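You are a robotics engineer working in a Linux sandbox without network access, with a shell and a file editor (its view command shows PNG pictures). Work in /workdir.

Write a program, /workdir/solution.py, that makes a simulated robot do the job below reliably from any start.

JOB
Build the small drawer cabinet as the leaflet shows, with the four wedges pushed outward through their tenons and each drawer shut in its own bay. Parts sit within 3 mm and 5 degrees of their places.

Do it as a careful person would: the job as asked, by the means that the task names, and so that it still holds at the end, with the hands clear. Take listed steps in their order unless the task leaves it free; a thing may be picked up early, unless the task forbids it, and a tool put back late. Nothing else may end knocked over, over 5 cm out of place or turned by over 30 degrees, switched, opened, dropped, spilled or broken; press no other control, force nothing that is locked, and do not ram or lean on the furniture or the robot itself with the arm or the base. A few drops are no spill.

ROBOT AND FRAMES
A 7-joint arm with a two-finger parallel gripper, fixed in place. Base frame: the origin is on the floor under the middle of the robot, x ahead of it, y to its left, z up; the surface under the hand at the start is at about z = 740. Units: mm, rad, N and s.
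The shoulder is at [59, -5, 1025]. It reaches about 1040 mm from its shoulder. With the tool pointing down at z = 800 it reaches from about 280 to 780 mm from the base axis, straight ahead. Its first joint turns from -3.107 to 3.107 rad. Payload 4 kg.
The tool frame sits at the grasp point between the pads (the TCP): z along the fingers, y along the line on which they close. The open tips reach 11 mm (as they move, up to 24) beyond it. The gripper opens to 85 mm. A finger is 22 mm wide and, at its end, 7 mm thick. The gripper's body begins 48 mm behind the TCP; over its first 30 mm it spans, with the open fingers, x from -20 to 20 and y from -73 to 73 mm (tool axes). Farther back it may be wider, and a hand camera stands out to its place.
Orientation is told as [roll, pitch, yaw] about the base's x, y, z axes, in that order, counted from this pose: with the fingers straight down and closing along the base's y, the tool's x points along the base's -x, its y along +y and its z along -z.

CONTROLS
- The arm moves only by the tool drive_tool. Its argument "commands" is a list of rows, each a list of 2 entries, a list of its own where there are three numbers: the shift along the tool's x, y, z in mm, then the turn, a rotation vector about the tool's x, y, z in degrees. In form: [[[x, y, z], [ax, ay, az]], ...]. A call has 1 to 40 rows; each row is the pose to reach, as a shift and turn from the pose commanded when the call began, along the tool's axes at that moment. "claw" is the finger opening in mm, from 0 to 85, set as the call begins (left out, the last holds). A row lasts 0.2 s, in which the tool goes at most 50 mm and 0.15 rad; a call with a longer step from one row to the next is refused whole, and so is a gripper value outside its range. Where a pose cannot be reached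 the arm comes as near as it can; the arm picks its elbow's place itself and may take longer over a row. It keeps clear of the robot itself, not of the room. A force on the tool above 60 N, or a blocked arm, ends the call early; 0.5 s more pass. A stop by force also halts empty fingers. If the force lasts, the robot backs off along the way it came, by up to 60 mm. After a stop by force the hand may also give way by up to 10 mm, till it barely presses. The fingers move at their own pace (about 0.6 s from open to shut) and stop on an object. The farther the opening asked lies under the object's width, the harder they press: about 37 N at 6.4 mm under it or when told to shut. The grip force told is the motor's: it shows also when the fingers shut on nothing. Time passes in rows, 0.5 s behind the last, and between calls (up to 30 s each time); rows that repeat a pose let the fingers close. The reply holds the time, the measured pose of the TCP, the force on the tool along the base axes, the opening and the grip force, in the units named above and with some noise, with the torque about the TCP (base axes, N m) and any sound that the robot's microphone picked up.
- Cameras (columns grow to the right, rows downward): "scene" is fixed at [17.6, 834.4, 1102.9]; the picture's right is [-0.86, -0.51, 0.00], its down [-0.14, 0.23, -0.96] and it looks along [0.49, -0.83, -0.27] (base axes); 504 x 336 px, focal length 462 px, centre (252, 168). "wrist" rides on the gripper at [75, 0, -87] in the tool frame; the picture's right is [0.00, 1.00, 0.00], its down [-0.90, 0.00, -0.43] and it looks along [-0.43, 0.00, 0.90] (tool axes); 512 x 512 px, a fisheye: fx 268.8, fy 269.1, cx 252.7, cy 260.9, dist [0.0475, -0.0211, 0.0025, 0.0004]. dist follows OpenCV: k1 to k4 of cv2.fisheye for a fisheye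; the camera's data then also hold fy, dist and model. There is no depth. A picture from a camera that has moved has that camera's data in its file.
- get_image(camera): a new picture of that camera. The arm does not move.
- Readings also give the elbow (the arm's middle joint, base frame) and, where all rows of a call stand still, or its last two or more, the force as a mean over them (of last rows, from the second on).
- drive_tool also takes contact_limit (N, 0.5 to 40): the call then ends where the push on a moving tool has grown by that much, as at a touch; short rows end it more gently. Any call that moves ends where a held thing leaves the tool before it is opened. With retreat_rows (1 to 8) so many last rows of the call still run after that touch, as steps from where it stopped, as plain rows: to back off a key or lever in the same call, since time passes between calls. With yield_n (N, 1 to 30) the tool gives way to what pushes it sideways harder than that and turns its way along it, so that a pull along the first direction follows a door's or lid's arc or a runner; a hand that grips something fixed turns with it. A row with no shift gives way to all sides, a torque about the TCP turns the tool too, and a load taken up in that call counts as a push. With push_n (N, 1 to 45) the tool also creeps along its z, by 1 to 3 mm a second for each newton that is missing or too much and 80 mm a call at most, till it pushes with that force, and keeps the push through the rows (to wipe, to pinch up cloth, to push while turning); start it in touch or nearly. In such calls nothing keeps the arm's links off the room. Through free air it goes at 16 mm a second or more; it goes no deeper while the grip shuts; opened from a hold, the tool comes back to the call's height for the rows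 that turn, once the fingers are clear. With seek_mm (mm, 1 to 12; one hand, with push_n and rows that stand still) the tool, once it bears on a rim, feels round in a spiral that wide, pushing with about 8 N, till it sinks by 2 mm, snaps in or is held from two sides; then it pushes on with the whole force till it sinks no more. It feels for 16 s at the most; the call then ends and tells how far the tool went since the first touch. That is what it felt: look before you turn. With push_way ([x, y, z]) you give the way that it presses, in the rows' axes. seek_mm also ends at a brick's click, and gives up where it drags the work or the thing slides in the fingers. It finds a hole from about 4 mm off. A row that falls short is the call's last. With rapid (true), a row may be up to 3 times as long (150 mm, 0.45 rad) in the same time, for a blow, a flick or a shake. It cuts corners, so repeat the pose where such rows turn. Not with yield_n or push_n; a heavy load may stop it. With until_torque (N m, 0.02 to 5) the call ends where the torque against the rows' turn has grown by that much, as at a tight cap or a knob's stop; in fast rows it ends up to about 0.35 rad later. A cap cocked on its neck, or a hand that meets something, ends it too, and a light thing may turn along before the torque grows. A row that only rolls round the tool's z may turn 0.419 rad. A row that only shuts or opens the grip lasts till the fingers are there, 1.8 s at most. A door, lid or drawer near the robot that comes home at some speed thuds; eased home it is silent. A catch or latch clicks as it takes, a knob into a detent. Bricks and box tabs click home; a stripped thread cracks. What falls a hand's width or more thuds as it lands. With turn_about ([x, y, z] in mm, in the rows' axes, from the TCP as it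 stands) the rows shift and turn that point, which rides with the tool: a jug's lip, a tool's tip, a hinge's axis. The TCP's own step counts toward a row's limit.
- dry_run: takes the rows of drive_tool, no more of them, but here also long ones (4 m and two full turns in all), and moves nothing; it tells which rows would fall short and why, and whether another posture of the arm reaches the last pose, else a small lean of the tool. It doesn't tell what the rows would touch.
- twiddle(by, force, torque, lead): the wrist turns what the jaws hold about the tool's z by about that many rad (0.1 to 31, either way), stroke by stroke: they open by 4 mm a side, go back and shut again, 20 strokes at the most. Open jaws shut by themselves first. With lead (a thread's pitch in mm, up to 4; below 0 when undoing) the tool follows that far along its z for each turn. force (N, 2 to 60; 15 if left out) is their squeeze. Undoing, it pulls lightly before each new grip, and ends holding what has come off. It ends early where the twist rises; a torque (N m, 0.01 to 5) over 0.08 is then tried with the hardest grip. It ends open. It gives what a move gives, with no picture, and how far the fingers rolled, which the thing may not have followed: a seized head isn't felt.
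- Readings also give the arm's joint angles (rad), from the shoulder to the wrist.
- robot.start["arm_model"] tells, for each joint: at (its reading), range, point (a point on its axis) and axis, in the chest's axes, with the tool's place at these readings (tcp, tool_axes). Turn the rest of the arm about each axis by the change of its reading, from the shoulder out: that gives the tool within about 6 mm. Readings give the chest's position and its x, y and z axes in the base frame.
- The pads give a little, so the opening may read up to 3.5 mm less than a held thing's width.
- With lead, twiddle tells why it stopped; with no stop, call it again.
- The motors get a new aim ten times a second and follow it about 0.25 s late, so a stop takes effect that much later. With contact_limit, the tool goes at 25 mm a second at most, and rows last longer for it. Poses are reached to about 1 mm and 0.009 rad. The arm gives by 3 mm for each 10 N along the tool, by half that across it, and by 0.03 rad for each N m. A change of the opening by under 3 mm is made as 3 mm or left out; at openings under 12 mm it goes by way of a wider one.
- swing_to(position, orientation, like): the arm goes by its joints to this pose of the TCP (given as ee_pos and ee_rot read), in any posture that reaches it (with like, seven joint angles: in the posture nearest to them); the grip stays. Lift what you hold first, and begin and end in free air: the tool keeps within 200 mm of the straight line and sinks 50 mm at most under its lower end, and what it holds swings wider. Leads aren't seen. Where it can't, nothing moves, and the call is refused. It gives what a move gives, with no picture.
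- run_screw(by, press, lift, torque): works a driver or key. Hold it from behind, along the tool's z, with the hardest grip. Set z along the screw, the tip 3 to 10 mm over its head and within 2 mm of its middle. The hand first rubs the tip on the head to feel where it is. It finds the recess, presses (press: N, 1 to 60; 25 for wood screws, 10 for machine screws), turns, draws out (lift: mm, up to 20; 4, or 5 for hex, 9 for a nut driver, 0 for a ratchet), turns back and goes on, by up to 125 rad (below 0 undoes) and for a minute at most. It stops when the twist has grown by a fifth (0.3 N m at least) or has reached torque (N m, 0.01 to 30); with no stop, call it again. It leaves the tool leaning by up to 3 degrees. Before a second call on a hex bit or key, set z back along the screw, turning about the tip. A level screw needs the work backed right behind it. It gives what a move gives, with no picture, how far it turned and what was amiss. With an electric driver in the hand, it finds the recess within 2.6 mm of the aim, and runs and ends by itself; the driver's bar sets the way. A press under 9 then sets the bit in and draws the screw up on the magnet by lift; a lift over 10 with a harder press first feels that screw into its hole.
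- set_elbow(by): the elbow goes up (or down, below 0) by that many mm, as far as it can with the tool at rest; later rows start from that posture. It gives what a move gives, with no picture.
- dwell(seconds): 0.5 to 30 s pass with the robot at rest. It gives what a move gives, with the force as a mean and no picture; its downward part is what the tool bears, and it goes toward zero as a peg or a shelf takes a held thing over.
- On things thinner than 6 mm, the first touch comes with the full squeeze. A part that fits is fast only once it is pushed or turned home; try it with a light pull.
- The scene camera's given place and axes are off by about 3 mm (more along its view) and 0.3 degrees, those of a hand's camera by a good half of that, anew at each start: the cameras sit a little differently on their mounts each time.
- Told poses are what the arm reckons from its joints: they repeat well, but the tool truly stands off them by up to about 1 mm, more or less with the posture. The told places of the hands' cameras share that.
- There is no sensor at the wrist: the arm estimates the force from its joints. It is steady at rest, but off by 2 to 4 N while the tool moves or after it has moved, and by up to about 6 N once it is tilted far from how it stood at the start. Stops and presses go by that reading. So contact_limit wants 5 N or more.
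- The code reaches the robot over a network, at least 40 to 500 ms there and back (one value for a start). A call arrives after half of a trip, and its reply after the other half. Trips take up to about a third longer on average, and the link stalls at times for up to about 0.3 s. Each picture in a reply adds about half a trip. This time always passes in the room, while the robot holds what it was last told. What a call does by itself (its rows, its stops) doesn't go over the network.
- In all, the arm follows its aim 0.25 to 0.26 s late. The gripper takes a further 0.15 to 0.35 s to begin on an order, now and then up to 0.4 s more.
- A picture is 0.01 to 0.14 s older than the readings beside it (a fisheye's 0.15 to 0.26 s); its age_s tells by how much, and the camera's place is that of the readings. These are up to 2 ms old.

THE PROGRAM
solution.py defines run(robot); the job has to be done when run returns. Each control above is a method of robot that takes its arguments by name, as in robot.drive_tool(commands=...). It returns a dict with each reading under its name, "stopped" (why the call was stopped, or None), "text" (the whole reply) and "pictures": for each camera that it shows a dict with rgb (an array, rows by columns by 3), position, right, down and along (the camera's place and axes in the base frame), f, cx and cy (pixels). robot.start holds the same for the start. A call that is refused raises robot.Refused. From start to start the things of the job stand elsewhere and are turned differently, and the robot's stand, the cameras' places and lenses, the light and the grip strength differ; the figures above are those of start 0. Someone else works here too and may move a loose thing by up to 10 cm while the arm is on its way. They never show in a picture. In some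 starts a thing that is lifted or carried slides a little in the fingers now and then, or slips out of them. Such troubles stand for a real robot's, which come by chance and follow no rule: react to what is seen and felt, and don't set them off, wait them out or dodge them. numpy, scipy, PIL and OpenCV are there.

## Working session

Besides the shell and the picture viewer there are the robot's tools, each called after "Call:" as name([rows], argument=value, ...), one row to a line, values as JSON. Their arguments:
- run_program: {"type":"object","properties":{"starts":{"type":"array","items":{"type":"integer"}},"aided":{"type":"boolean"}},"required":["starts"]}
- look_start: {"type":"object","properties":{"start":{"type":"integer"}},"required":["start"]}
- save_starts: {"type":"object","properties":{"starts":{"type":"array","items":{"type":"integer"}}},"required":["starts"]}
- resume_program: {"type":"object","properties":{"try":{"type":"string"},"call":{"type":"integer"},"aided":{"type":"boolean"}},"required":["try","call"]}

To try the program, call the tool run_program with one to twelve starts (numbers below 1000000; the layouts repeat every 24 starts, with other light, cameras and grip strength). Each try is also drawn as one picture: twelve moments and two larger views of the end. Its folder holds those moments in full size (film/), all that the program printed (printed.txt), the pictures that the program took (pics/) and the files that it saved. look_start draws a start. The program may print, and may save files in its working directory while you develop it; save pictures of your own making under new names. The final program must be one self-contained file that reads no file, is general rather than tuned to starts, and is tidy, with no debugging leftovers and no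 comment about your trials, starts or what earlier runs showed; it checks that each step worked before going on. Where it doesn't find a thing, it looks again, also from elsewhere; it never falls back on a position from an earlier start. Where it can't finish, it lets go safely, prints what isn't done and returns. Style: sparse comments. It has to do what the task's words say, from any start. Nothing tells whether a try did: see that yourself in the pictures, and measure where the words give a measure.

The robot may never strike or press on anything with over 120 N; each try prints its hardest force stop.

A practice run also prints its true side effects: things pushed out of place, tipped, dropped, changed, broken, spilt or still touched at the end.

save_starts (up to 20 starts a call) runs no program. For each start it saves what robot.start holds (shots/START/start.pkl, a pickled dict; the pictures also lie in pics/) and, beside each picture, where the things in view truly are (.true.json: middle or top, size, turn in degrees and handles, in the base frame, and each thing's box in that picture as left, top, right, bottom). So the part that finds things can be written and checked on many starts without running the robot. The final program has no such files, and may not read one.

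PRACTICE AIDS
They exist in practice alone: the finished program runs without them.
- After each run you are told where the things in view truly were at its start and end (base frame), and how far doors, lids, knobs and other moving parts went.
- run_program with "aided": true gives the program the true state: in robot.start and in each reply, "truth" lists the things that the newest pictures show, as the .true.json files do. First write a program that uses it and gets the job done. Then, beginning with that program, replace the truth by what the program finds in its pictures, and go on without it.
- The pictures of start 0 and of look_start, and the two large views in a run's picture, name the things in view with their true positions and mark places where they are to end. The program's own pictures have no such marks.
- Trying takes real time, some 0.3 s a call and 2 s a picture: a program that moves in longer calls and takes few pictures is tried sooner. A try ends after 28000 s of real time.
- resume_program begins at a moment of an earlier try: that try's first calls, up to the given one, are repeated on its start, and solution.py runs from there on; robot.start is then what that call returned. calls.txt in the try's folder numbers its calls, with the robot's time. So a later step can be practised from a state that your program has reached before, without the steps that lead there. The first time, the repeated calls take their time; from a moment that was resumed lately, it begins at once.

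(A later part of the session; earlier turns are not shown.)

```bash
cd /workdir && cat src/g_job*
```

```text
# ---------------------------------------------------------------- the job

# how far a part that was let go may lie from its seat: along and about its own axes
LEEWAY = {'divider': ((2, 6, 7), (7, 1.5, 1.5)), 'back': ((1.5, 1.5, 12), (1, 1, 0.5)),
          'top': ((1.5, 1.5, 10), (4, 3, 0.5))}

Fitted = namedtuple('Fitted', 'thing grip turn')


class Builder(Worker):
    def __init__(self, robot):
        super().__init__(robot)
        self.done, self.fitted, self.seat, self.plan = 0, {}, SEATS[0], None
        self.site, self.view, self.sight, self.agrees = None, None, 0.0, True

    def seat_for(self, thing):
        return [seat for seat in (*SEATS, self.seat) if seat.kind == thing.kind][-1]

    def fetch(self, thing, site):
        """Lays a thing where it is in no one's way and can be taken to its seat, or a step nearer to that."""
        spot = self.layout.spot(thing, self.seat_for(thing), site)
        if not spot:
            raise Trouble(f'there is no way to move the {thing.kind} on')
        T, grip = spot
        note('fetch', thing.kind, pose(inv(self.layout.room) @ thing.T), pose(inv(self.layout.room) @ T), tool_state(thing.T @ grip.T), grip.width)  # dbg
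        self.carry(thing, grip, T)

    def clear_away(self, things, site):
        for thing in things:
            self.inspect(thing)
            self.fetch(thing, site)

    def place_plinth(self):
        layout, plinth = self.layout, self.layout.cabinet
        self.update()
        self.inspect(plinth)
        if not layout.fallen(plinth) and layout.site_price(plinth.T) < 14:
            return
        _, site, grip = layout.site()
        if grip is None:
            raise Trouble('there is no good place for the plinth')
        note('site', pose(inv(layout.room) @ site))  # dbg
        crowd = layout.crowd(moved_balls(site, plinth.shape.balls()), 9, plinth)
        if crowd:
            self.clear_away(crowd, site)
            self.inspect(plinth)
        self.carry(plinth, grip, site)
        self.inspect(plinth)
        if layout.fallen(plinth):
            raise Trouble('the plinth does not lie flat')

    def lay_out(self):
        """Fetches the loose parts that the cabinet would hem in later."""
        layout, site = self.layout, self.layout.cabinet.T
        self.update()
        for thing in [t for t in layout.things if not t.racked and t is not layout.cabinet]:
            seat = self.seat_for(thing)
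            if seat is not self.seat and not layout.picks(thing, layout.later(thing, site, seat)):
                if layout.spot(thing, seat, site):
                    self.clear_away([thing], site)

    def choose(self, seat):
        """The thing for a seat, looked at from near by, with the grip and the turn to put it in with."""
        layout, site = self.layout, self.layout.cabinet.T
        loose = [t for t in layout.things if not t.racked and t is not layout.cabinet]
        crowd = layout.crowd(layout.way_in(site, seat), 6, layout.cabinet) + [t for t in loose if layout.fallen(t)]
        queue = [t for t in crowd if t.kind == seat.kind] or layout.queue(seat.kind, site)
        thing = min(queue, key=lambda t: (layout.cheapest(t.T, site, seat, layout.solids(t)) == np.inf,
                                          not layout.picks(t, layout.solids(t))))
        self.clear_away([t for t in dict.fromkeys(crowd) if t is not thing], site)
        for _ in range(6):
            self.inspect(thing)
            plans = layout.plans(thing.T, site, seat, layout.solids(thing))
            if plans:
                return Fitted(thing, *plans[0][1:])
            T = thing.T if thing.racked else None
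            if not thing.racked and layout.cheapest(None, site, seat, layout.solids(thing)) < np.inf:
                self.fetch(thing, site)
                continue
            blockers = [t for t in loose if t is not thing
                        and layout.cheapest(T, site, seat, layout.solids(thing, t)) < np.inf]
            if not blockers and layout.cheapest(T, site, seat, layout.solids(thing, *loose)) < np.inf:
                blockers = sorted((t for t in loose if t is not thing),
                                  key=lambda t: np.linalg.norm(t.centre - (site @ seat.T if T is None else T)[:3, 3]))
            if blockers:
                self.clear_away(blockers[:1], site)
            else:
                self.fetch(thing, site)
        raise Trouble(f'the {seat.name} is out of reach')

    def see_cabinet(self, view):
        """Measures the cabinet in a close picture. Tells whether it is about where it was."""
        cabinet = self.layout.cabinet
        cover = self.layout.cover(cabinet)
        fit = Fit([view], cabinet.shape, cabinet.T, spread(0.9, 0.9, 0.3, 0, 0, 0.25), cover, (0, 0, 0), False)
        wide = Fit([view], cabinet.shape, cabinet.T, spread(13, 13, 0.3, 0, 0, 4), cover, (0, 0, 0))
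        note('cabinet', round(fit.score, 2), round(wide.score, 2), fit.count, pose(inv(cabinet.T) @ fit.T)[[0, 1, 2, 5]], pose(inv(cabinet.T) @ wide.T)[[0, 1, 5]], versus(cabinet, fit.T))  # dbg
        if fit.count < 60:
            return True
        near = np.less(apart(cabinet.T, wide.T), (3.5, 1.2)).all()
        if near and wide.count > 200 and wide.score > max(0.55, fit.score + 0.1):
            fit, cabinet.T = wide, level(wide.T, cabinet.T)
        if fit.score < max(0.3, 0.7 * wide.score):
            return False
        self.site = fit.T
        return True

    def overlook(self, thing, earlier=(), side=(0, -0.6, 0.8)):
        """Measures the cabinet from the front and above, looking at one of its parts."""
        cabinet = self.layout.cabinet
        view = self.watch(thing, 250, earlier, side=cabinet.T[:3, :3] @ side)
        cover = self.layout.cover(cabinet)
        fit = Fit([view], cabinet.shape, cabinet.T, spread(10, 10, 0, 0, 0, 3), cover, (0, 0, 0))
        note('overlook', round(fit.score, 2), fit.count, pose(inv(cabinet.T) @ fit.T)[[0, 1, 5]], versus(cabinet, fit.T))  # dbg
        if fit.score < (0.31 if np.less(apart(cabinet.T, fit.T), (2.5, 0.8)).all() else 0.4):
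            starts = [cabinet.T @ frame((x, y, 0), yaw) for x, y, yaw in grid(*[span(-100, 100, 40)] * 2, (-14, 0, 14))]
            fit = max((Fit([view], cabinet.shape, T, spread(22, 22, 0, 0, 0, 8), cover, (0, 0, 0)) for T in starts),
                      key=lambda fit: fit.score * (fit.count > 100))
            if fit.score < 0.4:
                raise Trouble('the cabinet is not where it was')
        cabinet.T = self.site = fit.T
        self.review(view, thing, self.held, cabinet)
        return view

    def measure(self):
        """Looks at the held part and the cabinet."""
        self.check_grip()
        self.view = self.arm.look()
        self.sight = self.see_held(self.view)
        self.agrees = self.see_cabinet(self.view)

    def tool_for(self, T):
        """The tool's pose with the held part at a pose in the plinth's frame."""
        return self.site @ T @ frame(yaw=self.plan.turn) @ inv(self.hold)

    def square_wedge(self, seat):
        """Lays the held wedge on the top and grips it afresh, so that it lies flat."""
        arm = self.arm
        low = self.tool_for(shifted(seat.T, seat.ready))
        arm.move(shifted(low, 12 * Z), 12)
        arm.drive(line(arm.aim, low, 3) + [low], contact_limit=7.0)
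        self.check_grip()
        T = arm.tool @ self.hold
        arm.claw(release_opening(self.grip))
        T = level(T, self.site @ seat.T)
        arm.drive([T @ self.grip.T] * 2)
        arm.claw(0)
        self.hold = self.gripped = shifted(inv(self.grip.T), (inv(arm.tool) @ T @ self.grip.T)[:3, 3] * (1, 0, 1))

    def push(self, seat, poses, step, limit):
        """Takes the held part through poses in the plinth's frame. Returns how far it stays short of the last."""
        arm = self.arm
        lean = (arm.tool - arm.aim)[:3, :3] @ self.hold[:3, 3]
        stops = [arm.aim] + [shifted(self.tool_for(T), -lean) for T in poses]
        rows = [T for A, B in zip(stops, stops[1:]) for T in line(A, B, step)]
        through = arm.drive(rows + rows[-1:], contact_limit=limit)
        self.measure()
        missing = (poses[-1] - inv(self.site) @ self.held.T)[:3, 3]
        note('pushed', through, 'F', arm.force, 'missing', missing, 'lean', lean, versus(self.held))  # dbg
        return missing @ seat.way

    def enter(self, seat, offset, trust):
        """One go at the seat, from where the part waits. Tells whether it went in."""
        arm, poses = self.arm, [shifted(T, offset) for T in entry_poses(seat)]
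        self.measure()
        if not (self.agrees or trust):
            return False
        if seat.kind == 'wedge':
            self.square_wedge(seat)
        arm.move(self.tool_for(poses[0]), 14)
        self.measure()
        if self.has_slid(self.view):
            note('SLID')  # dbg
            self.droop = 15.0
            raise Trouble(f'the {seat.name} has slid in the fingers')
        if not (self.agrees or trust):
            return False
        arm.move(self.tool_for(poses[0]), 8)
        note('ready', seat.name, pose(inv(self.tool_for(poses[0])) @ arm.tool), 'F', arm.force)  # dbg
        sight, trust = self.sight, trust or seat.way[2]
        if poses[1:]:
            short = self.push(seat, poses[1:], 2.0, 9.0)
            if seat.kind == 'back' and self.sight < 0.6 * sight:
                self.droop = 15.0
                raise Trouble('the back has turned in the fingers')
            if short > 3 or not (self.agrees or trust):
                return False
        short = self.push(seat, [shifted(seat.T, seat.free + 1.2 * seat.way)], 4.5 if poses[1:] else 2.0, 12.0)
        if seat.kind == 'divider' and short > 11:
            self.droop = short + 8
            raise Trouble(f'the {seat.name} hangs too low in the fingers')
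        return short < (9 if seat.kind in EDGE_ON else 3) and (self.agrees or trust)

    def back_out(self, seat):
        """Draws the hand back along the way in, to where the part waits."""
        arm, axes = self.arm, self.site[:3, :3]
        offset = (inv(self.site) @ arm.tool @ self.hold - seat.T)[:3, 3]
        depth = (offset - seat.ready) @ seat.way
        if depth > 0.5:
            arm.move(shifted(arm.aim, -axes @ seat.way * depth), 6)
        if np.linalg.norm(offset - seat.wait) > 6:
            arm.move(shifted(arm.aim, axes @ (seat.wait - seat.ready)), 14)

    def put_in(self, seat):
        """Tries the held part in its seat, a little to each side where it doesn't go in at once."""
        cabinet, across, trust = self.layout.cabinet, np.cross(seat.way, Y if seat.kind == 'wedge' else X), False
        for a, b in [(0, 0), (0, 0), (0, 0), (1, 1), (-1, -1), (1, -1), (-1, 1)][:3 if seat.kind in EDGE_ON else 7]:
            self.site = cabinet.T
            then = [self.tool_for(T) for T in (entry_poses(seat)[0], shifted(seat.T, seat.free + seat.way))]
            self.go(self.tool_for(shifted(seat.T, seat.wait)), then)
            try:
                if self.enter(seat, 0.9 * (a * across + b * np.cross(across, seat.way)), trust):
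                    return self.release(seat)
            except Trouble:
                if self.gripping():
                    self.back_out(seat)
                    self.arm.move(shifted(self.arm.aim, Z * self.droop), 12)
                raise
            note('MISS', self.agrees)  # dbg
            self.back_out(seat)
            if not (self.agrees and seat.way[2]):
                before = cabinet.T
                self.overlook(cabinet)
                trust = not self.agrees and apart(before, cabinet.T, seat.T[:3, 3])[0] < 2.5
        raise Trouble(f'the {seat.name} does not go in')

    def release(self, seat):
        ways = {'shelf': (0, -14, 44), 'back': (0, 0, 72), **dict.fromkeys(DRAWERS, (0, -40, 30))}
        way = ways.get(seat.kind, Z * max(self.grip.away[2], 45))
        self.fitted[seat.index], self.held.racked = self.plan, False
        self.let_go(self.site[:3, :3] @ way)

    def shut(self, thing, seat):
        """Pushes a drawer or a shelf home with the fingertips."""
        layout, arm = self.layout, self.arm
        site = layout.cabinet.T
        out = min(0.0, (inv(site) @ thing.T)[1, 3] - seat.T[1, 3])
        for grip in layout.pushers(site, seat, layout.solids(thing)):
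            start, end = (site @ seat.T @ shifted(grip.T, Y * y) for y in (out - 24, 0.8))
            if self.reach(start, [end], grip.width):
                note('shut', tool_state(grip.T), grip.width, out)  # dbg
                arm.drive(line(arm.aim, end, 4) + [end], contact_limit=14.0)
                arm.move(shifted(end, -35 * site[:3, 1]), 12)
                thing.T = site @ seat.T
                return
        raise Trouble(f'the {seat.name} cannot be pushed home')

    def is_seated(self, seat):
        """Looks whether a part sits in its place. One that two pictures show elsewhere gets that pose."""
        (thing, _, turn), views, along = self.fitted[seat.index], [], np.abs(seat.way @ seat.T[:3, :3])
        side = (-0.55 if seat.T[0, 3] > 0 else 0.55, -0.4, 0.75) if seat.kind == 'divider' else (0, -0.6, 0.8)
        shifts, turns = LEEWAY.get(seat.kind, (1.5 + 9 * along, (1, 1, 1)))
        for _ in range(2):
            views.append(self.overlook(thing, views, side))
            site, cover = self.layout.cabinet.T, self.layout.cover(thing)
            home = site @ seat.T @ frame(yaw=turn)
            fit = Fit(views[-1:], thing.shape, home, spread(1, 1, 1, 0.7, 0.7, 0.7), cover, coarse=False)
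            loose = Fit(views[-1:], thing.shape, shifted(home, -5 * site[:3, :3] @ seat.way),
                        spread(*shifts, *turns), cover)
            note('seated', seat.name, round(fit.score, 2), round(loose.score, 2), fit.count, pose(inv(home) @ fit.T), pose(inv(home) @ loose.T), versus(thing, home))  # dbg
            if fit.score > 0.33 and (loose.score < fit.score + 0.12 or np.less(apart(home, loose.T), 2.2).all()):
                thing.T = home
                return True
        if loose.score < 0.36:
            thing.lost = True
            raise Trouble(f'the {seat.name} has left its place')
        thing.T = loose.T
        return False

    def secure(self, seat):
        """Sees to it that a part which was put in sits in its place."""
        thing, grip, _ = self.plan = self.fitted[seat.index]
        for _ in range(4):
            out = apart(thing.T, self.layout.cabinet.T @ seat.T)[0]
            if out < 12 and self.is_seated(seat):
                return
            note('REDO' if out < 12 else 'open')  # dbg
            if seat.kind in PUSHED:
                self.shut(thing, seat)
            else:
                self.take(thing, grip._replace(opening=release_opening(grip)), squared=True)
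                del self.fitted[seat.index]
                self.back_out(seat)
                self.put_in(seat)
        raise Trouble(f'the {seat.name} does not sit in its place')

    def build(self, seat):
        layout, self.seat = self.layout, seat
        if seat.index not in self.fitted:
            self.lay_out()
            thing, grip, turn = self.plan = self.choose(seat)
            note('==', seat.name, tool_state(thing.T @ grip.T), grip.opening, turn)  # dbg
            self.take(thing, grip)
            self.lift()
            self.put_in(seat)
        self.secure(seat)
        layout.things.remove(self.plan.thing)
        self.done = len(self.fitted)
        layout.cabinet.shape = STAGES[self.done]

    def recheck(self, seat):
        """Looks again at a part that may have crept out since it was put in."""
        layout, (thing, _, turn) = self.layout, self.fitted[seat.index]
        thing.T = seat_pose(layout.cabinet.T, seat, turn, 0 * Z)
        layout.things.append(thing)
        layout.cabinet.shape = assembly(other for other in SEATS if other is not seat)
        self.insist(self.build, seat)

    def slots(self, thing):
        """The free places in the rack that a part fits in, and places on its way into the seat."""
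        poses, seat = super().slots(thing), self.seat
        if self.plan and self.plan.thing is thing:
            poses += [seat_pose(self.layout.cabinet.T, seat, self.plan.turn, -seat.way * depth)
                      for depth in span(0, -seat.ready @ seat.way - 4, 7)[:1 if seat.way[2] else None]]
        return poses

    def in_rack(self, thing, T):
        return lean_of(T) < 10 and any(apart(T, slot)[0] < 25 for slot in super().slots(thing))

    def put_back(self):
        """Gets the held part out of the hand, onto the table or into the rack."""
        thing, layout = self.held, self.layout
        thing.T = self.arm.tool @ self.hold
        spot = thing.kind in ('divider', 'wedge', *PUSHED) and layout.spot(thing, self.seat_for(thing), layout.cabinet.T, self.grip)
        if not (spot and self.set_down(spot[0])):
            self.set_down(thing.origin)
        thing.racked = self.in_rack(thing, thing.T)

    def recover(self):
        """After a step that failed: gets the hand empty, and finds out where things are."""
        if self.gripping():
            self.put_back()
        elif self.held:
            self.held.T, self.held.lost = self.arm.tool @ self.hold, True
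            self.unwind()
            self.held = None
        thing = self.plan and self.plan.thing
        if thing and thing.lost:
            self.inspect(thing)
            self.fitted.pop(self.seat.index, None)
            if thing.racked and not self.in_rack(thing, thing.T):
                self.fitted[self.seat.index], thing.racked = self.plan, False
        self.update()
        if self.layout.cabinet.shape is not SHAPES['plinth'] or not self.layout.fallen(self.layout.cabinet):
            self.overlook(self.layout.cabinet)

    def insist(self, step, *args):
        for attempt in range(8):
            try:
                if attempt and step != self.survey:
                    self.recover()
                return step(*args)
            except (Trouble, self.arm.robot.Refused) as trouble:
                note('TROUBLE', trouble, [l.split()[-1] for l in traceback.format_exc().splitlines() if l.startswith('  File')][1:])  # dbg
                reason = str(trouble)
        raise Failure(reason)

    def prepare(self):
        if resumed(self): return  # dbg
        self.calibrate()
        self.insist(self.survey)
        experiment(self)  # dbg
        self.insist(self.place_plinth)

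    def work(self):
        self.prepare()
        while self.done < len(SEATS):
            if checkpoint(self): return  # dbg
            self.insist(self.build, SEATS[self.done])
        if checkpoint(self): return  # dbg
        for seat in SEATS:
            if seat.kind in ('wedge', *PUSHED):
                self.recheck(seat)

    def withdraw(self):
        """Leaves nothing in the hand, and the hand clear of everything."""
        with contextlib.suppress(Trouble, self.arm.robot.Refused):
            if self.gripping():
                self.put_back()
        with contextlib.suppress(Trouble, self.arm.robot.Refused):
            if self.gripping():
                self.set_down(self.held.origin)
        self.unwind()


def run(robot):
    builder = Builder(robot)
    try:
        builder.work()
    except (Failure, Trouble, robot.Refused) as reason:
        note('FAILED', reason)  # dbg
        print(f'Stopped: {reason}. Not done:', ', '.join(seat.name for seat in SEATS[builder.done:]) or 'the last check')
    builder.withdraw()
```

```bash
cd /workdir && cat src/b_see.py src/c_find.py
```

```text
# ---------------------------------------------------------------- pictures

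HAND_EYE = frame((75, 0, -86.9), rot=spin(-Y * np.arctan2(0.43, 0.9)) @ spin(Z * np.pi / 2))


def camera_pose(picture):
    axes = np.array([picture[k] for k in ('right', 'down', 'along')], float).T
    return frame(picture['position'], rot=Rotation.from_matrix(axes).as_matrix())


class View:
    """A picture of the hand camera. mount corrects the camera's told place."""

    def __init__(self, picture, hand_eye, gap, mount):
        self.lens = picture['f'], picture['fy'], picture['cx'] - 0.5, picture['cy'] - 0.5, np.asarray(picture['dist'])
        self.told = camera_pose(picture)
        self.tool, self.gap, self.mount = self.told @ inv(hand_eye), gap, mount
        self.rgb = np.asarray(picture['rgb'], np.float32)
        r, g, b = cv2.split(cv2.GaussianBlur(self.rgb, (0, 0), 0.6))
        self.tones = cv2.merge([(r + g + b) / 3, r - g, (r + g) / 2 - b])
        r, g, b = (np.log(cv2.GaussianBlur(c, (0, 0), 0.6) + 4) for c in (r, g, b))
        self.hues = cv2.merge([g, r - g, g - b])
        self.disc = np.zeros(self.rgb.shape[:2], np.uint8)
        cv2.circle(self.disc, (round(self.lens[2]), round(self.lens[3])), 289, 1, -1)
        self.disc[:6], self.disc[-6:], self.disc[:, :6], self.disc[:, -6:] = 0, 0, 0, 0
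        hand = np.array([apply(T, corners_of(box)) for T, box in gripper_boxes(self.tool, gap)])
        self.open = self.disc & cv2.erode(self.paint(np.ones_like(self.disc), hand), np.ones((7, 7), np.uint8))

    @property
    def camera(self):
        return self.told @ self.mount

    @property
    def eye(self):
        return self.camera[:3, 3]

    def project(self, points):
        fx, fy, cx, cy, k = self.lens
        c = apply(inv(self.camera), points)
        r = np.hypot(c[..., 0], c[..., 1]) + 1e-9
        t = np.minimum(np.arctan2(r, c[..., 2]), 1.5)
        t2 = t * t
        scale = t * (1 + t2 * (k[0] + t2 * (k[1] + t2 * (k[2] + t2 * k[3])))) / r
        return np.stack([cx + fx * scale * c[..., 0], cy + fy * scale * c[..., 1]], -1)

    def paint(self, mask, solids):
        """Clears the mask where the solids show, each given by eight corners."""
        solids = solids[(apply(inv(self.camera), solids)[..., 2] > 0).any(1)]
        for uv in self.project((solids[:, :, None] + solids[:, None]).reshape(-1, 64, 3) / 2):
            cv2.fillConvexPoly(mask, cv2.convexHull(uv.round().astype(np.int32)), 0)
        return mask

    def of_hand(self):
        """The same picture with the gripper not masked out, for what is held in front of it."""
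        view = copy.copy(self)
        view.open = self.disc
        return view

    def beside(self, boxes):
        """The pixels that show none of the boxes."""
        solids = []
        for T, box in boxes:
            cuts = [span(lo - 1.5, hi + 1.5, 80) for lo, hi in np.reshape(box, (3, 2))]
            solids += [apply(T, grid(*piece)) for piece in itertools.product(*[zip(c, c[1:]) for c in cuts])]
        return self.paint(self.open.copy(), np.reshape(solids, (-1, 8, 3)))

    def sample(self, image, uv, smooth=True):
        flat = np.asarray(uv, np.float32).reshape(-1, 2)
        padded = np.vstack([flat, np.zeros((-len(flat) % 512, 2), np.float32)]).reshape(-1, 512, 2)
        out = cv2.remap(image, padded, None, cv2.INTER_LINEAR if smooth else cv2.INTER_NEAREST)
        return out.reshape(-1, *image.shape[2:])[:len(flat)].reshape(*uv.shape[:-1], *image.shape[2:])

    def sees(self, points, solids):
        seen = self.sample(self.open, self.project(points), False) > 0
        seen[seen] = ~solids.hide(self.eye, points[seen])
        return seen


class Edges:
    """The edge strength across each visible edge sample of a shape, within reach pixels."""
    STEP = 0.5

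    def __init__(self, view, shape, T, others, reach):
        self.view, s = view, shape.samples
        points = apply(T, s[:, :3])
        along, out, normal = (s[:, k:k + 3] @ T[:3, :3].T for k in (3, 6, 9))
        facing = (unit(view.eye - points) * normal).sum(1) > 0.06
        solids = Boxes([(T, b) for b in shape.boxes] + others)
        self.index = np.flatnonzero(facing)
        if len(self.index):
            self.index = self.index[view.sees(points[facing] + 0.1 * normal[facing], solids)]
        self.count = len(self.index)
        if not self.count:
            return
        self.points, along, out = points[self.index], along[self.index], out[self.index]
        self.uv = view.project(self.points)
        lens = np.stack([view.project(self.points + 0.1 * e) - self.uv for e in np.eye(3)], -1) * 10
        tangent = unit(np.einsum('nij,nj->ni', lens, along))
        across = tangent[:, ::-1] * (1, -1)
        across *= np.sign(np.einsum('ni,nij,nj->n', across, lens, out))[:, None]
        self.across, self.pull = across, np.einsum('ni,nij->nj', across, lens)
        self.offsets = np.arange(-reach, reach + 0.01, self.STEP)
        wide = np.arange(-reach - 0.5, reach + 0.51, self.STEP)
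        uv = self.uv[:, None] + wide[:, None] * across[:, None]
        tones = sum(view.sample(view.tones, uv + k * tangent[:, None]) for k in (-1.3, 0, 1.3)) / 3
        fall = tones[:, :-2] - tones[:, 2:]
        pale = s[self.index, 12:13] > 0
        strength = np.where(pale, fall[..., 0] + 0.5 * fall[..., 2],
                            np.sqrt((fall ** 2) @ (1.0, 2.0, 1.5)))
        self.strength = np.maximum(strength, 0) * view.sample(view.open, uv[:, 1:-1], False)
        self.level = 1.5 + 0.04 * tones[:, 1:-1, 0]

    def peaks(self):
        """For each offset: how much it counts as an edge, and the exact offset of that edge."""
        g = self.strength
        left, right = np.roll(g, 1, 1), np.roll(g, -1, 1)
        peak = (g >= left) & (g > right)
        peak[:, [0, -1]] = False
        exact = self.offsets + self.STEP * np.clip((right - left) / (2 * (2 * g - left - right) + 1e-6), -1, 1)
        nearby = cv2.dilate(g.astype(np.float32), np.ones((1, 11), np.uint8))
        return peak * g ** 2 / (g ** 2 + self.level ** 2) * g / (nearby + 1e-6), exact

    def match(self, width):
        """The offset to the likeliest edge of each sample, and its weight."""
        worth, exact = self.peaks()
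        worth = worth * np.exp(-0.5 * (exact / width) ** 2)
        best, rows = worth.argmax(1), np.arange(self.count)
        return exact[rows, best], worth[rows, best]

    def jacobian(self, T, pivot):
        arm = self.points - apply(T, pivot)
        return np.hstack([self.pull @ T[:3, :3], np.cross(arm, self.pull) @ T[:3, :3]])


def spread(x=0.0, y=0.0, z=0.0, rx=0.0, ry=0.0, rz=0.0):
    """How far a pose may be off along and about its own axes, in mm and degrees."""
    return np.r_[x, y, z, np.radians([rx, ry, rz])]


def sliding(T, reach, rise, turn):
    """The spread of a thing that slides and turns on a level surface, whichever way up it lies."""
    return spread(*np.abs(np.array([(reach, reach, rise), (0, 0, turn)]) @ np.abs(T[:3, :3])).round(2).ravel())


def edges_in(views, shape, T, others, reach):
    return [e for e in (Edges(v, shape, T, others, reach) for v in views) if e.count]


def search(views, shape, T, limits, others, pivot):
    """The best poses on a grid over the three loosest ways to move."""
    size = np.r_[1, 1, 1, np.full(3, shape.size / 2)]
    loose = np.argsort(-limits * size)[:3]
    found = edges_in(views, shape, T, others, 2)
    if not found:
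        return []
    J = np.vstack([e.jacobian(T, pivot) for e in found])[:, loose]
    pixels = np.percentile(np.abs(J), 90, axis=0) * limits[loose]
    steps = grid(*[np.linspace(-1, 1, 2 * int(np.clip(np.ceil(p / 1.5), 1, 9)) + 1) for p in pixels])
    steps *= limits[loose]
    reach = int(np.clip(pixels.sum(), 4, 40))
    worth = np.vstack([e.peaks()[0] for e in edges_in(views, shape, T, others, reach)]).astype(np.float32)
    blur = max(2.0, pixels.max() / 5)
    worth = np.minimum(cv2.GaussianBlur(worth, (0, 1), blur) * blur * 2.5, 1)
    rows = np.arange(0, len(J), max(1, len(J) // 250))
    at = np.clip(np.rint((steps @ J[rows].T + reach) / Edges.STEP).astype(int), 0, worth.shape[1] - 1)
    score, poses = worth[rows, at].mean(1), []
    for _ in range(2):
        best = steps[score.argmax()]
        step = np.zeros(6)
        step[loose] = best
        poses.append(nudged(T, step, pivot))
        score[np.sqrt((((steps - best) @ J[rows].T) ** 2).mean(1)) < 3] = -1
    return poses


class Fit:
    """A shape's pose, refined until its edges lie on those in the pictures."""

    def __init__(self, views, shape, T, limits, others=(), pivot=None, coarse=True):
        self.views, self.shape, self.others, self.limits = views, shape, list(others), limits
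        self.pivot = shape.middle if pivot is None else np.array(pivot, float)
        self.prior = T
        starts = [T] + (search(views, shape, T, limits, self.others, self.pivot) if coarse else [])
        self.score, self.count, self.T, self.doubt = max((self.refine(s) for s in starts), key=lambda r: r[0])

    def refine(self, T):
        free = self.limits > 0
        stiff = 4 / self.limits[free] ** 2
        for width in (2.5, 1.8, 1.2, 0.9, 0.7):
            found = edges_in(self.views, self.shape, T, self.others, 6 if width > 1.5 else 4)
            if sum(e.count for e in found) < 8:
                return 0.0, 0, T, self.limits
            J = np.vstack([e.jacobian(T, self.pivot) for e in found])[:, free]
            offset, worth = np.hstack([e.match(width) for e in found])
            back = inv(T) @ self.prior
            home = np.r_[apply(back, self.pivot) - self.pivot, Rotation.from_matrix(back[:3, :3]).as_rotvec()]
            normal = J.T @ (J * worth[:, None]) + np.diag(stiff)
            step = np.zeros(6)
            step[free] = np.linalg.solve(normal, J.T @ (offset * worth) + stiff * home[free])
            T = nudged(T, step, self.pivot)
        doubt = np.zeros(6)
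        doubt[free] = np.sqrt(np.diag(np.linalg.inv(normal)))
        return worth.mean(), len(worth), T, doubt


# ---------------------------------------------------------------- finding things

def table_hue(views):
    """The commonest colour where the table should be."""
    points = grid(span(-900, 900, 15), span(-900, 900, 15), [TABLE])
    points = points[np.abs(np.hypot(points[:, 0], points[:, 1]) - 680) < 220]
    hues = []
    for view in views:
        uv = view.project(points[np.linalg.norm(points - view.eye, axis=1) < 650])
        hues += list(view.sample(view.hues, uv)[view.sample(view.open, uv, False) > 0])
    hues = np.array(hues)
    tried = hues[::len(hues) // 150]
    alike = np.exp(-0.5 * (((tried[:, None] - hues) / (0.15, 0.03, 0.03)) ** 2).sum(-1))
    weight = alike[alike.sum(1).argmax()]
    return weight @ hues / weight.sum()


def likeness(colour, hues):
    """From -1 to 1, for hues taken against the table's: brightness, red over green, green over blue."""
    light, red, yellow = np.moveaxis(hues, -1, 0)
    tests = {'pale': [(yellow - 0.075) / 0.03, (light + yellow - 0.15) / 0.2, (0.21 - red) / 0.04],
             'brown': [(red - 0.14) / 0.04, (0.45 - red) / 0.08, (0.45 - yellow) / 0.1],
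             'walnut': [(red - 0.28) / 0.04, (yellow - 0.2) / 0.08, (0.15 - light) / 0.1],
             'dark': [(red - 0.09) / 0.05, (0.55 - red) / 0.08, (0.15 + 0.6 * red - yellow) / 0.05, (0.3 - light) / 0.1],
             'blue': [(-red - 0.04) / 0.05, (-yellow - 0.15) / 0.08],
             'red': [(red - 0.37) / 0.06, (0.35 - yellow) / 0.1],
             'yellow': [(yellow - 0.38) / 0.08],
             'brass': [(yellow - 0.25) / 0.15],
             'green': [(0.02 - red) / 0.08, (yellow - 0.1) / 0.05],
             'table': [(0.06 - np.abs(red)) / 0.02, (0.2 - np.abs(yellow)) / 0.02, (0.35 - light - yellow) / 0.1]}
    return np.clip(np.min(tests[colour], 0), -1, 1)


def redder(view, shape, T):
    """From 0 to 1: how sharply a convex shape's outline parts redder pixels from those round it."""
    hull = cv2.convexHull((16 * view.project(apply(T, shape.samples[:, :3]))).round().astype(np.int32))
    inside, kernel = cv2.fillConvexPoly(np.zeros_like(view.open), hull, 1, shift=4), np.ones((7, 7), np.uint8)
    bands = [view.hues[(band & view.open) > 0, 1] for band in (inside - cv2.erode(inside, kernel),
                                                              cv2.dilate(inside, kernel) - inside)]
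    if min(map(len, bands)) < 20:
        return 0.33
    a, b = map(np.median, bands)
    inner, outer = (np.clip((band - (a + b) / 2) / max(0.04, (a - b) / 4), -1, 1).mean() for band in bands)
    return max(0.0, inner - outer) / 2


# colour, the outline's height, length and width, and the turns in which that outline looks the same
OUTLINES = {'kit': ('brown', 24, 280, 104, (0, 180)), 'plinth': ('pale', 24, 250, 110, (0, 180)),
            'top': ('pale', 12, 250, 110, (0,)), 'shelf': ('pale', 9, 207, 76, (0, 180)),
            'wedge': ('dark', 9, 12, 48, (0, 180)), 'divider': ('walnut', 25, 20, 72, (0,)),
            **dict.fromkeys(('left side', 'right side', 'back'), ('pale', 100, 20, 90, (0, 180))),
            **{name: (name.split()[0], 25, 62, 82, (0, 90, 180, 270)) for name in DRAWERS}}

# what shows a part's front: its colour, where it lies and which way it looks
MARKS = {'plinth': ('green', grid(span(-110, 110, 20), [-55], [11]), -Y),
         'shelf': ('brown', grid(span(-80, 80, 20), [-36], [23]), Z),
         **dict.fromkeys(DRAWERS, ('brass', grid((-2, 2), (-51, -48), [23.5]), Z))}


class Finder:
    """Looks for things by their colours and outlines, and proves them by their edges."""

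    def __init__(self, views):
        self.table, self.depth_doubt = table_hue(views), 4.0

    def colour_at(self, views, colour, points, known):
        """The likeness at the points, mostly from the nearest view; 0 where none shows them."""
        total, weights = np.zeros(len(points)), np.full(len(points), 1e-4)
        for view in views:
            distance = np.linalg.norm(points - view.eye, axis=1)
            near = np.flatnonzero(distance < 760)
            if len(near):
                uv = view.project(points[near])
                weight = (400 / distance[near]) ** 6 * view.sample(view.beside(known), uv, False)
                total[near] += weight * likeness(colour, view.sample(view.hues, uv) - self.table)
                weights[near] += weight
        return total / weights

    def outlines(self, views, outline, area, known, count):
        colour, height, length, width = outline[:4]
        T, (x0, x1, y0, y1) = area
        cell = float(np.clip(min(length, width) / 20, 2, 5))
        xs, ys = np.arange(x0, x1, cell), np.arange(y0, y1, cell)
        image = self.colour_at(views, colour, apply(T, grid(xs, ys, [height])), known)
        image = np.maximum(image, 0).reshape(len(xs), len(ys)).astype(np.float32)
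        reach = int(np.hypot(length, width) / 2 / cell) + 5
        offsets = grid(*[np.arange(-reach, reach + 1) * cell] * 2, [0])
        yaws, scores = np.arange(0, 180, 10 if length < 100 else 5), []
        for yaw in yaws:
            outside = (np.abs(apply(frame(yaw=-yaw), offsets)[:, :2]) - (length / 2, width / 2)).max(1)
            inner, ring = outside < -1, (outside > 2) & (outside < 10)
            kernel = (inner / inner.sum() - ring / ring.sum()).reshape(2 * reach + 1, -1)
            scores.append(cv2.filter2D(image, -1, kernel.astype(np.float32), borderType=cv2.BORDER_CONSTANT))
        best, turn, found = np.max(scores, 0), np.argmax(scores, 0), []
        for _ in range(count):
            i, j = np.unravel_index(best.argmax(), best.shape)
            if best[i, j] > 0.25:
                found.append((best[i, j], T @ frame((xs[i], ys[j], 0), yaws[turn[i, j]])))
            cv2.circle(best, (int(j), int(i)), int(0.75 * min(max(length, width), 100) / cell), -1, -1)
        return found

    def shows(self, views, colour, points, solids, normal=None):
        """From -1 to 1: whether the visible ones among the points have a colour."""
        votes = []
        for view in views:
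            seen = points[view.sees(points, solids) & (normal is None or unit(view.eye - points) @ normal > 0.18)]
            if len(seen):
                votes += list(likeness(colour, view.sample(view.hues, view.project(seen)) - self.table))
        return np.sum(votes) / (len(votes) + 2)

    def marked(self, views, kind, T, known):
        """About -1 to 1: how well the mark on the part's front, or a wedge's outline, agrees with this pose."""
        if kind not in MARKS:
            return 3 * np.mean([redder(view, SHAPES[kind], T) for view in views]) - 1 if kind == 'wedge' else 0.0
        colour, points, normal = MARKS[kind]
        solids = Boxes([(T, box) for box in SHAPES[kind].boxes] + known)
        return self.shows(views, colour, apply(T, points), solids, T[:3, :3] @ normal)

    def best_views(self, views, points, known):
        solids, middle = Boxes(known), points.mean(0)
        worth = [view.sees(points, solids).mean() ** 2 / np.linalg.norm(view.eye - middle) for view in views]
        return [views[k] for k in np.argsort(worth)[::-1][:3] if worth[k] >= 0.45 * max(worth)]

    def prove(self, views, kind, T, known, reach=12.0):
        """The best fit near a pose, in any of the turns that its outline leaves open."""
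        shape = SHAPES[kind]
        best = self.best_views(views, apply(T, grid(*np.linspace(shape.lo, shape.hi, 4).T[:2], [OUTLINES[kind][1]])), known)
        limits = spread(reach, reach, self.depth_doubt, 0, 0, 14 if OUTLINES[kind][2] < 100 else 5)
        fits = [Fit(best, shape, T @ frame(yaw=turn), limits, known) for turn in OUTLINES[kind][4]]
        merits = [fit.score + 0.15 * self.marked(best if kind == 'wedge' else views, kind, fit.T, known) for fit in fits]
        fit = fits[np.argmax(merits)]
        fit.merit, fit.lead = max(merits), np.diff(sorted(merits + [0]))[-1]
        return fit

    def find(self, views, kind, area, known, tries=3):
        """The proven fits of an upright thing in an area, the likeliest first."""
        fits = [(worth, self.prove(views, kind, T, known))
                for worth, T in self.outlines(views, OUTLINES[kind], area, known, tries)]
        note('find', kind, [(round(float(w), 2), round(float(f.score), 2), round(float(f.merit), 2)) for w, f in fits])  # dbg
        plain, sharp = {'kit': (0, 0.33), 'plinth': (0.5, 0.5), 'top': (0.5, 0.55)}.get(kind, (0.6, 0.42))
        fits = [(worth + fit.merit, fit) for worth, fit in fits if fit.count > 30
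                and (fit.merit > 0.65 if kind == 'wedge' else fit.score > sharp + 1.4 * max(0, plain - worth))]
        return [fit for _, fit in sorted(fits, key=lambda pair: -pair[0])]

    def resting_poses(self, views, kind, places, known):
        """Where the colour of a part shows in the outline of a rest. A place is a surface and a rest."""
        poses = []
        for surface, rest in places:
            length, width, height = np.ptp(apply(rest, SHAPES[kind].corners), axis=0)
            above = [(T, box) for T, box in known if apply(T, corners_of(box))[:, 2].max() > surface[0][2, 3] + 3]
            turns = range(0, 360, 90 if 0.6 < length / width < 1.7 else 180)
            for _, T in self.outlines(views, (OUTLINES[kind][0], 0.7 * height, length, width), surface, above, 2):
                poses += [T @ frame(yaw=turn) @ rest for turn in turns]
        return poses

    def rate(self, fit, kind, ground):
        """Gives a fit its merit: by its edges, its colour and, with the ground given, by how it rests on that."""
        balls, solids = moved_balls(fit.T, fit.shape.balls()), Boxes(fit.others)
        fit.colour = self.shows(fit.views, OUTLINES[kind][0], balls[:, :3], solids)
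        fit.merit = (fit.score * fit.count / (fit.count + 15) + 0.25 * fit.colour
                     + 0.1 * self.marked(fit.views, kind, fit.T, fit.others))
        fit.ground = ground
        if ground:
            fit.merit -= 0.03 * max(0, abs(ground.clearance(balls) - 1) - 3)
        return fit

    def tumble(self, fit, kind, tries):
        """A clearly better fit in which the part leans, if there is one."""
        size, random, best = fit.shape.size, np.random.default_rng(0), fit
        limits = spread(*[3 + size / 16] * 3, *[min(16, 1500 / size)] * 3)
        for k in range(tries):
            step = random.normal(size=6) * limits * random.choice([0.25, 0.6, 1])
            other = Fit(fit.views, fit.shape, nudged(best.T, step, fit.pivot), limits, fit.others, coarse=k % 2)
            best = max(best, self.rate(other, kind, fit.ground), key=lambda f: f.merit)
        return best if best.merit > fit.merit + 0.07 else fit

    def locate(self, views, kind, places, known, ground, slots, tries):
        """Fits of a part that may rest in one of the places or stand in one of the slots, the best first."""
        fits, shape = [], SHAPES[kind]
        for poses, reach, under in ((slots, 4, None), (self.resting_poses(views, kind, places, known), 12, ground)):
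            for T in poses:
                limits = sliding(T, reach, 0, min(14, 120 * reach / shape.size))
                best = self.best_views(views, apply(T, shape.balls()[:, :3]), known)
                fits.append(self.rate(Fit(best, shape, T, limits, known), kind, under))
        fits.sort(key=lambda fit: -fit.merit)
        note('locate', kind, len(fits), [(round(float(f.merit), 2), round(float(f.score), 2), round(float(f.colour), 1), round(lean_of(f.T)), round(f.T[2, 3] - TABLE)) for f in fits[:5]])  # dbg
        fits[:3] = [self.tumble(fit, kind, tries) for fit in fits[:3]]
        return sorted(fits, key=lambda fit: -fit.merit)

    def leaflet(self, views, room, known):
        """Boxes for the board that leans at the back, slice by slice from where the bare table ends."""
        xs, ys, boxes = span(320, 840, 40), span(110, 450, 5), []
        bare = self.colour_at(views, 'table', apply(room, grid(xs, ys, [0])), known).reshape(len(xs), -1)
        for x, row in zip(xs, bare):
            covered = (np.convolve(row < -0.3, np.ones(14), 'valid') > 9) & (row[:-13] < -0.3)
            if covered.any() or np.mean(row > 0.3) < 0.5:
                y = ys[covered.argmax()] if covered.any() else max(160, ys[row > 0.3].max(initial=0))
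                boxes.append((room @ frame((x, y, 0), rot=spin(-X * np.pi / 6)), (-35, 35, 0, 170, 0, 310)))
        return boxes
```

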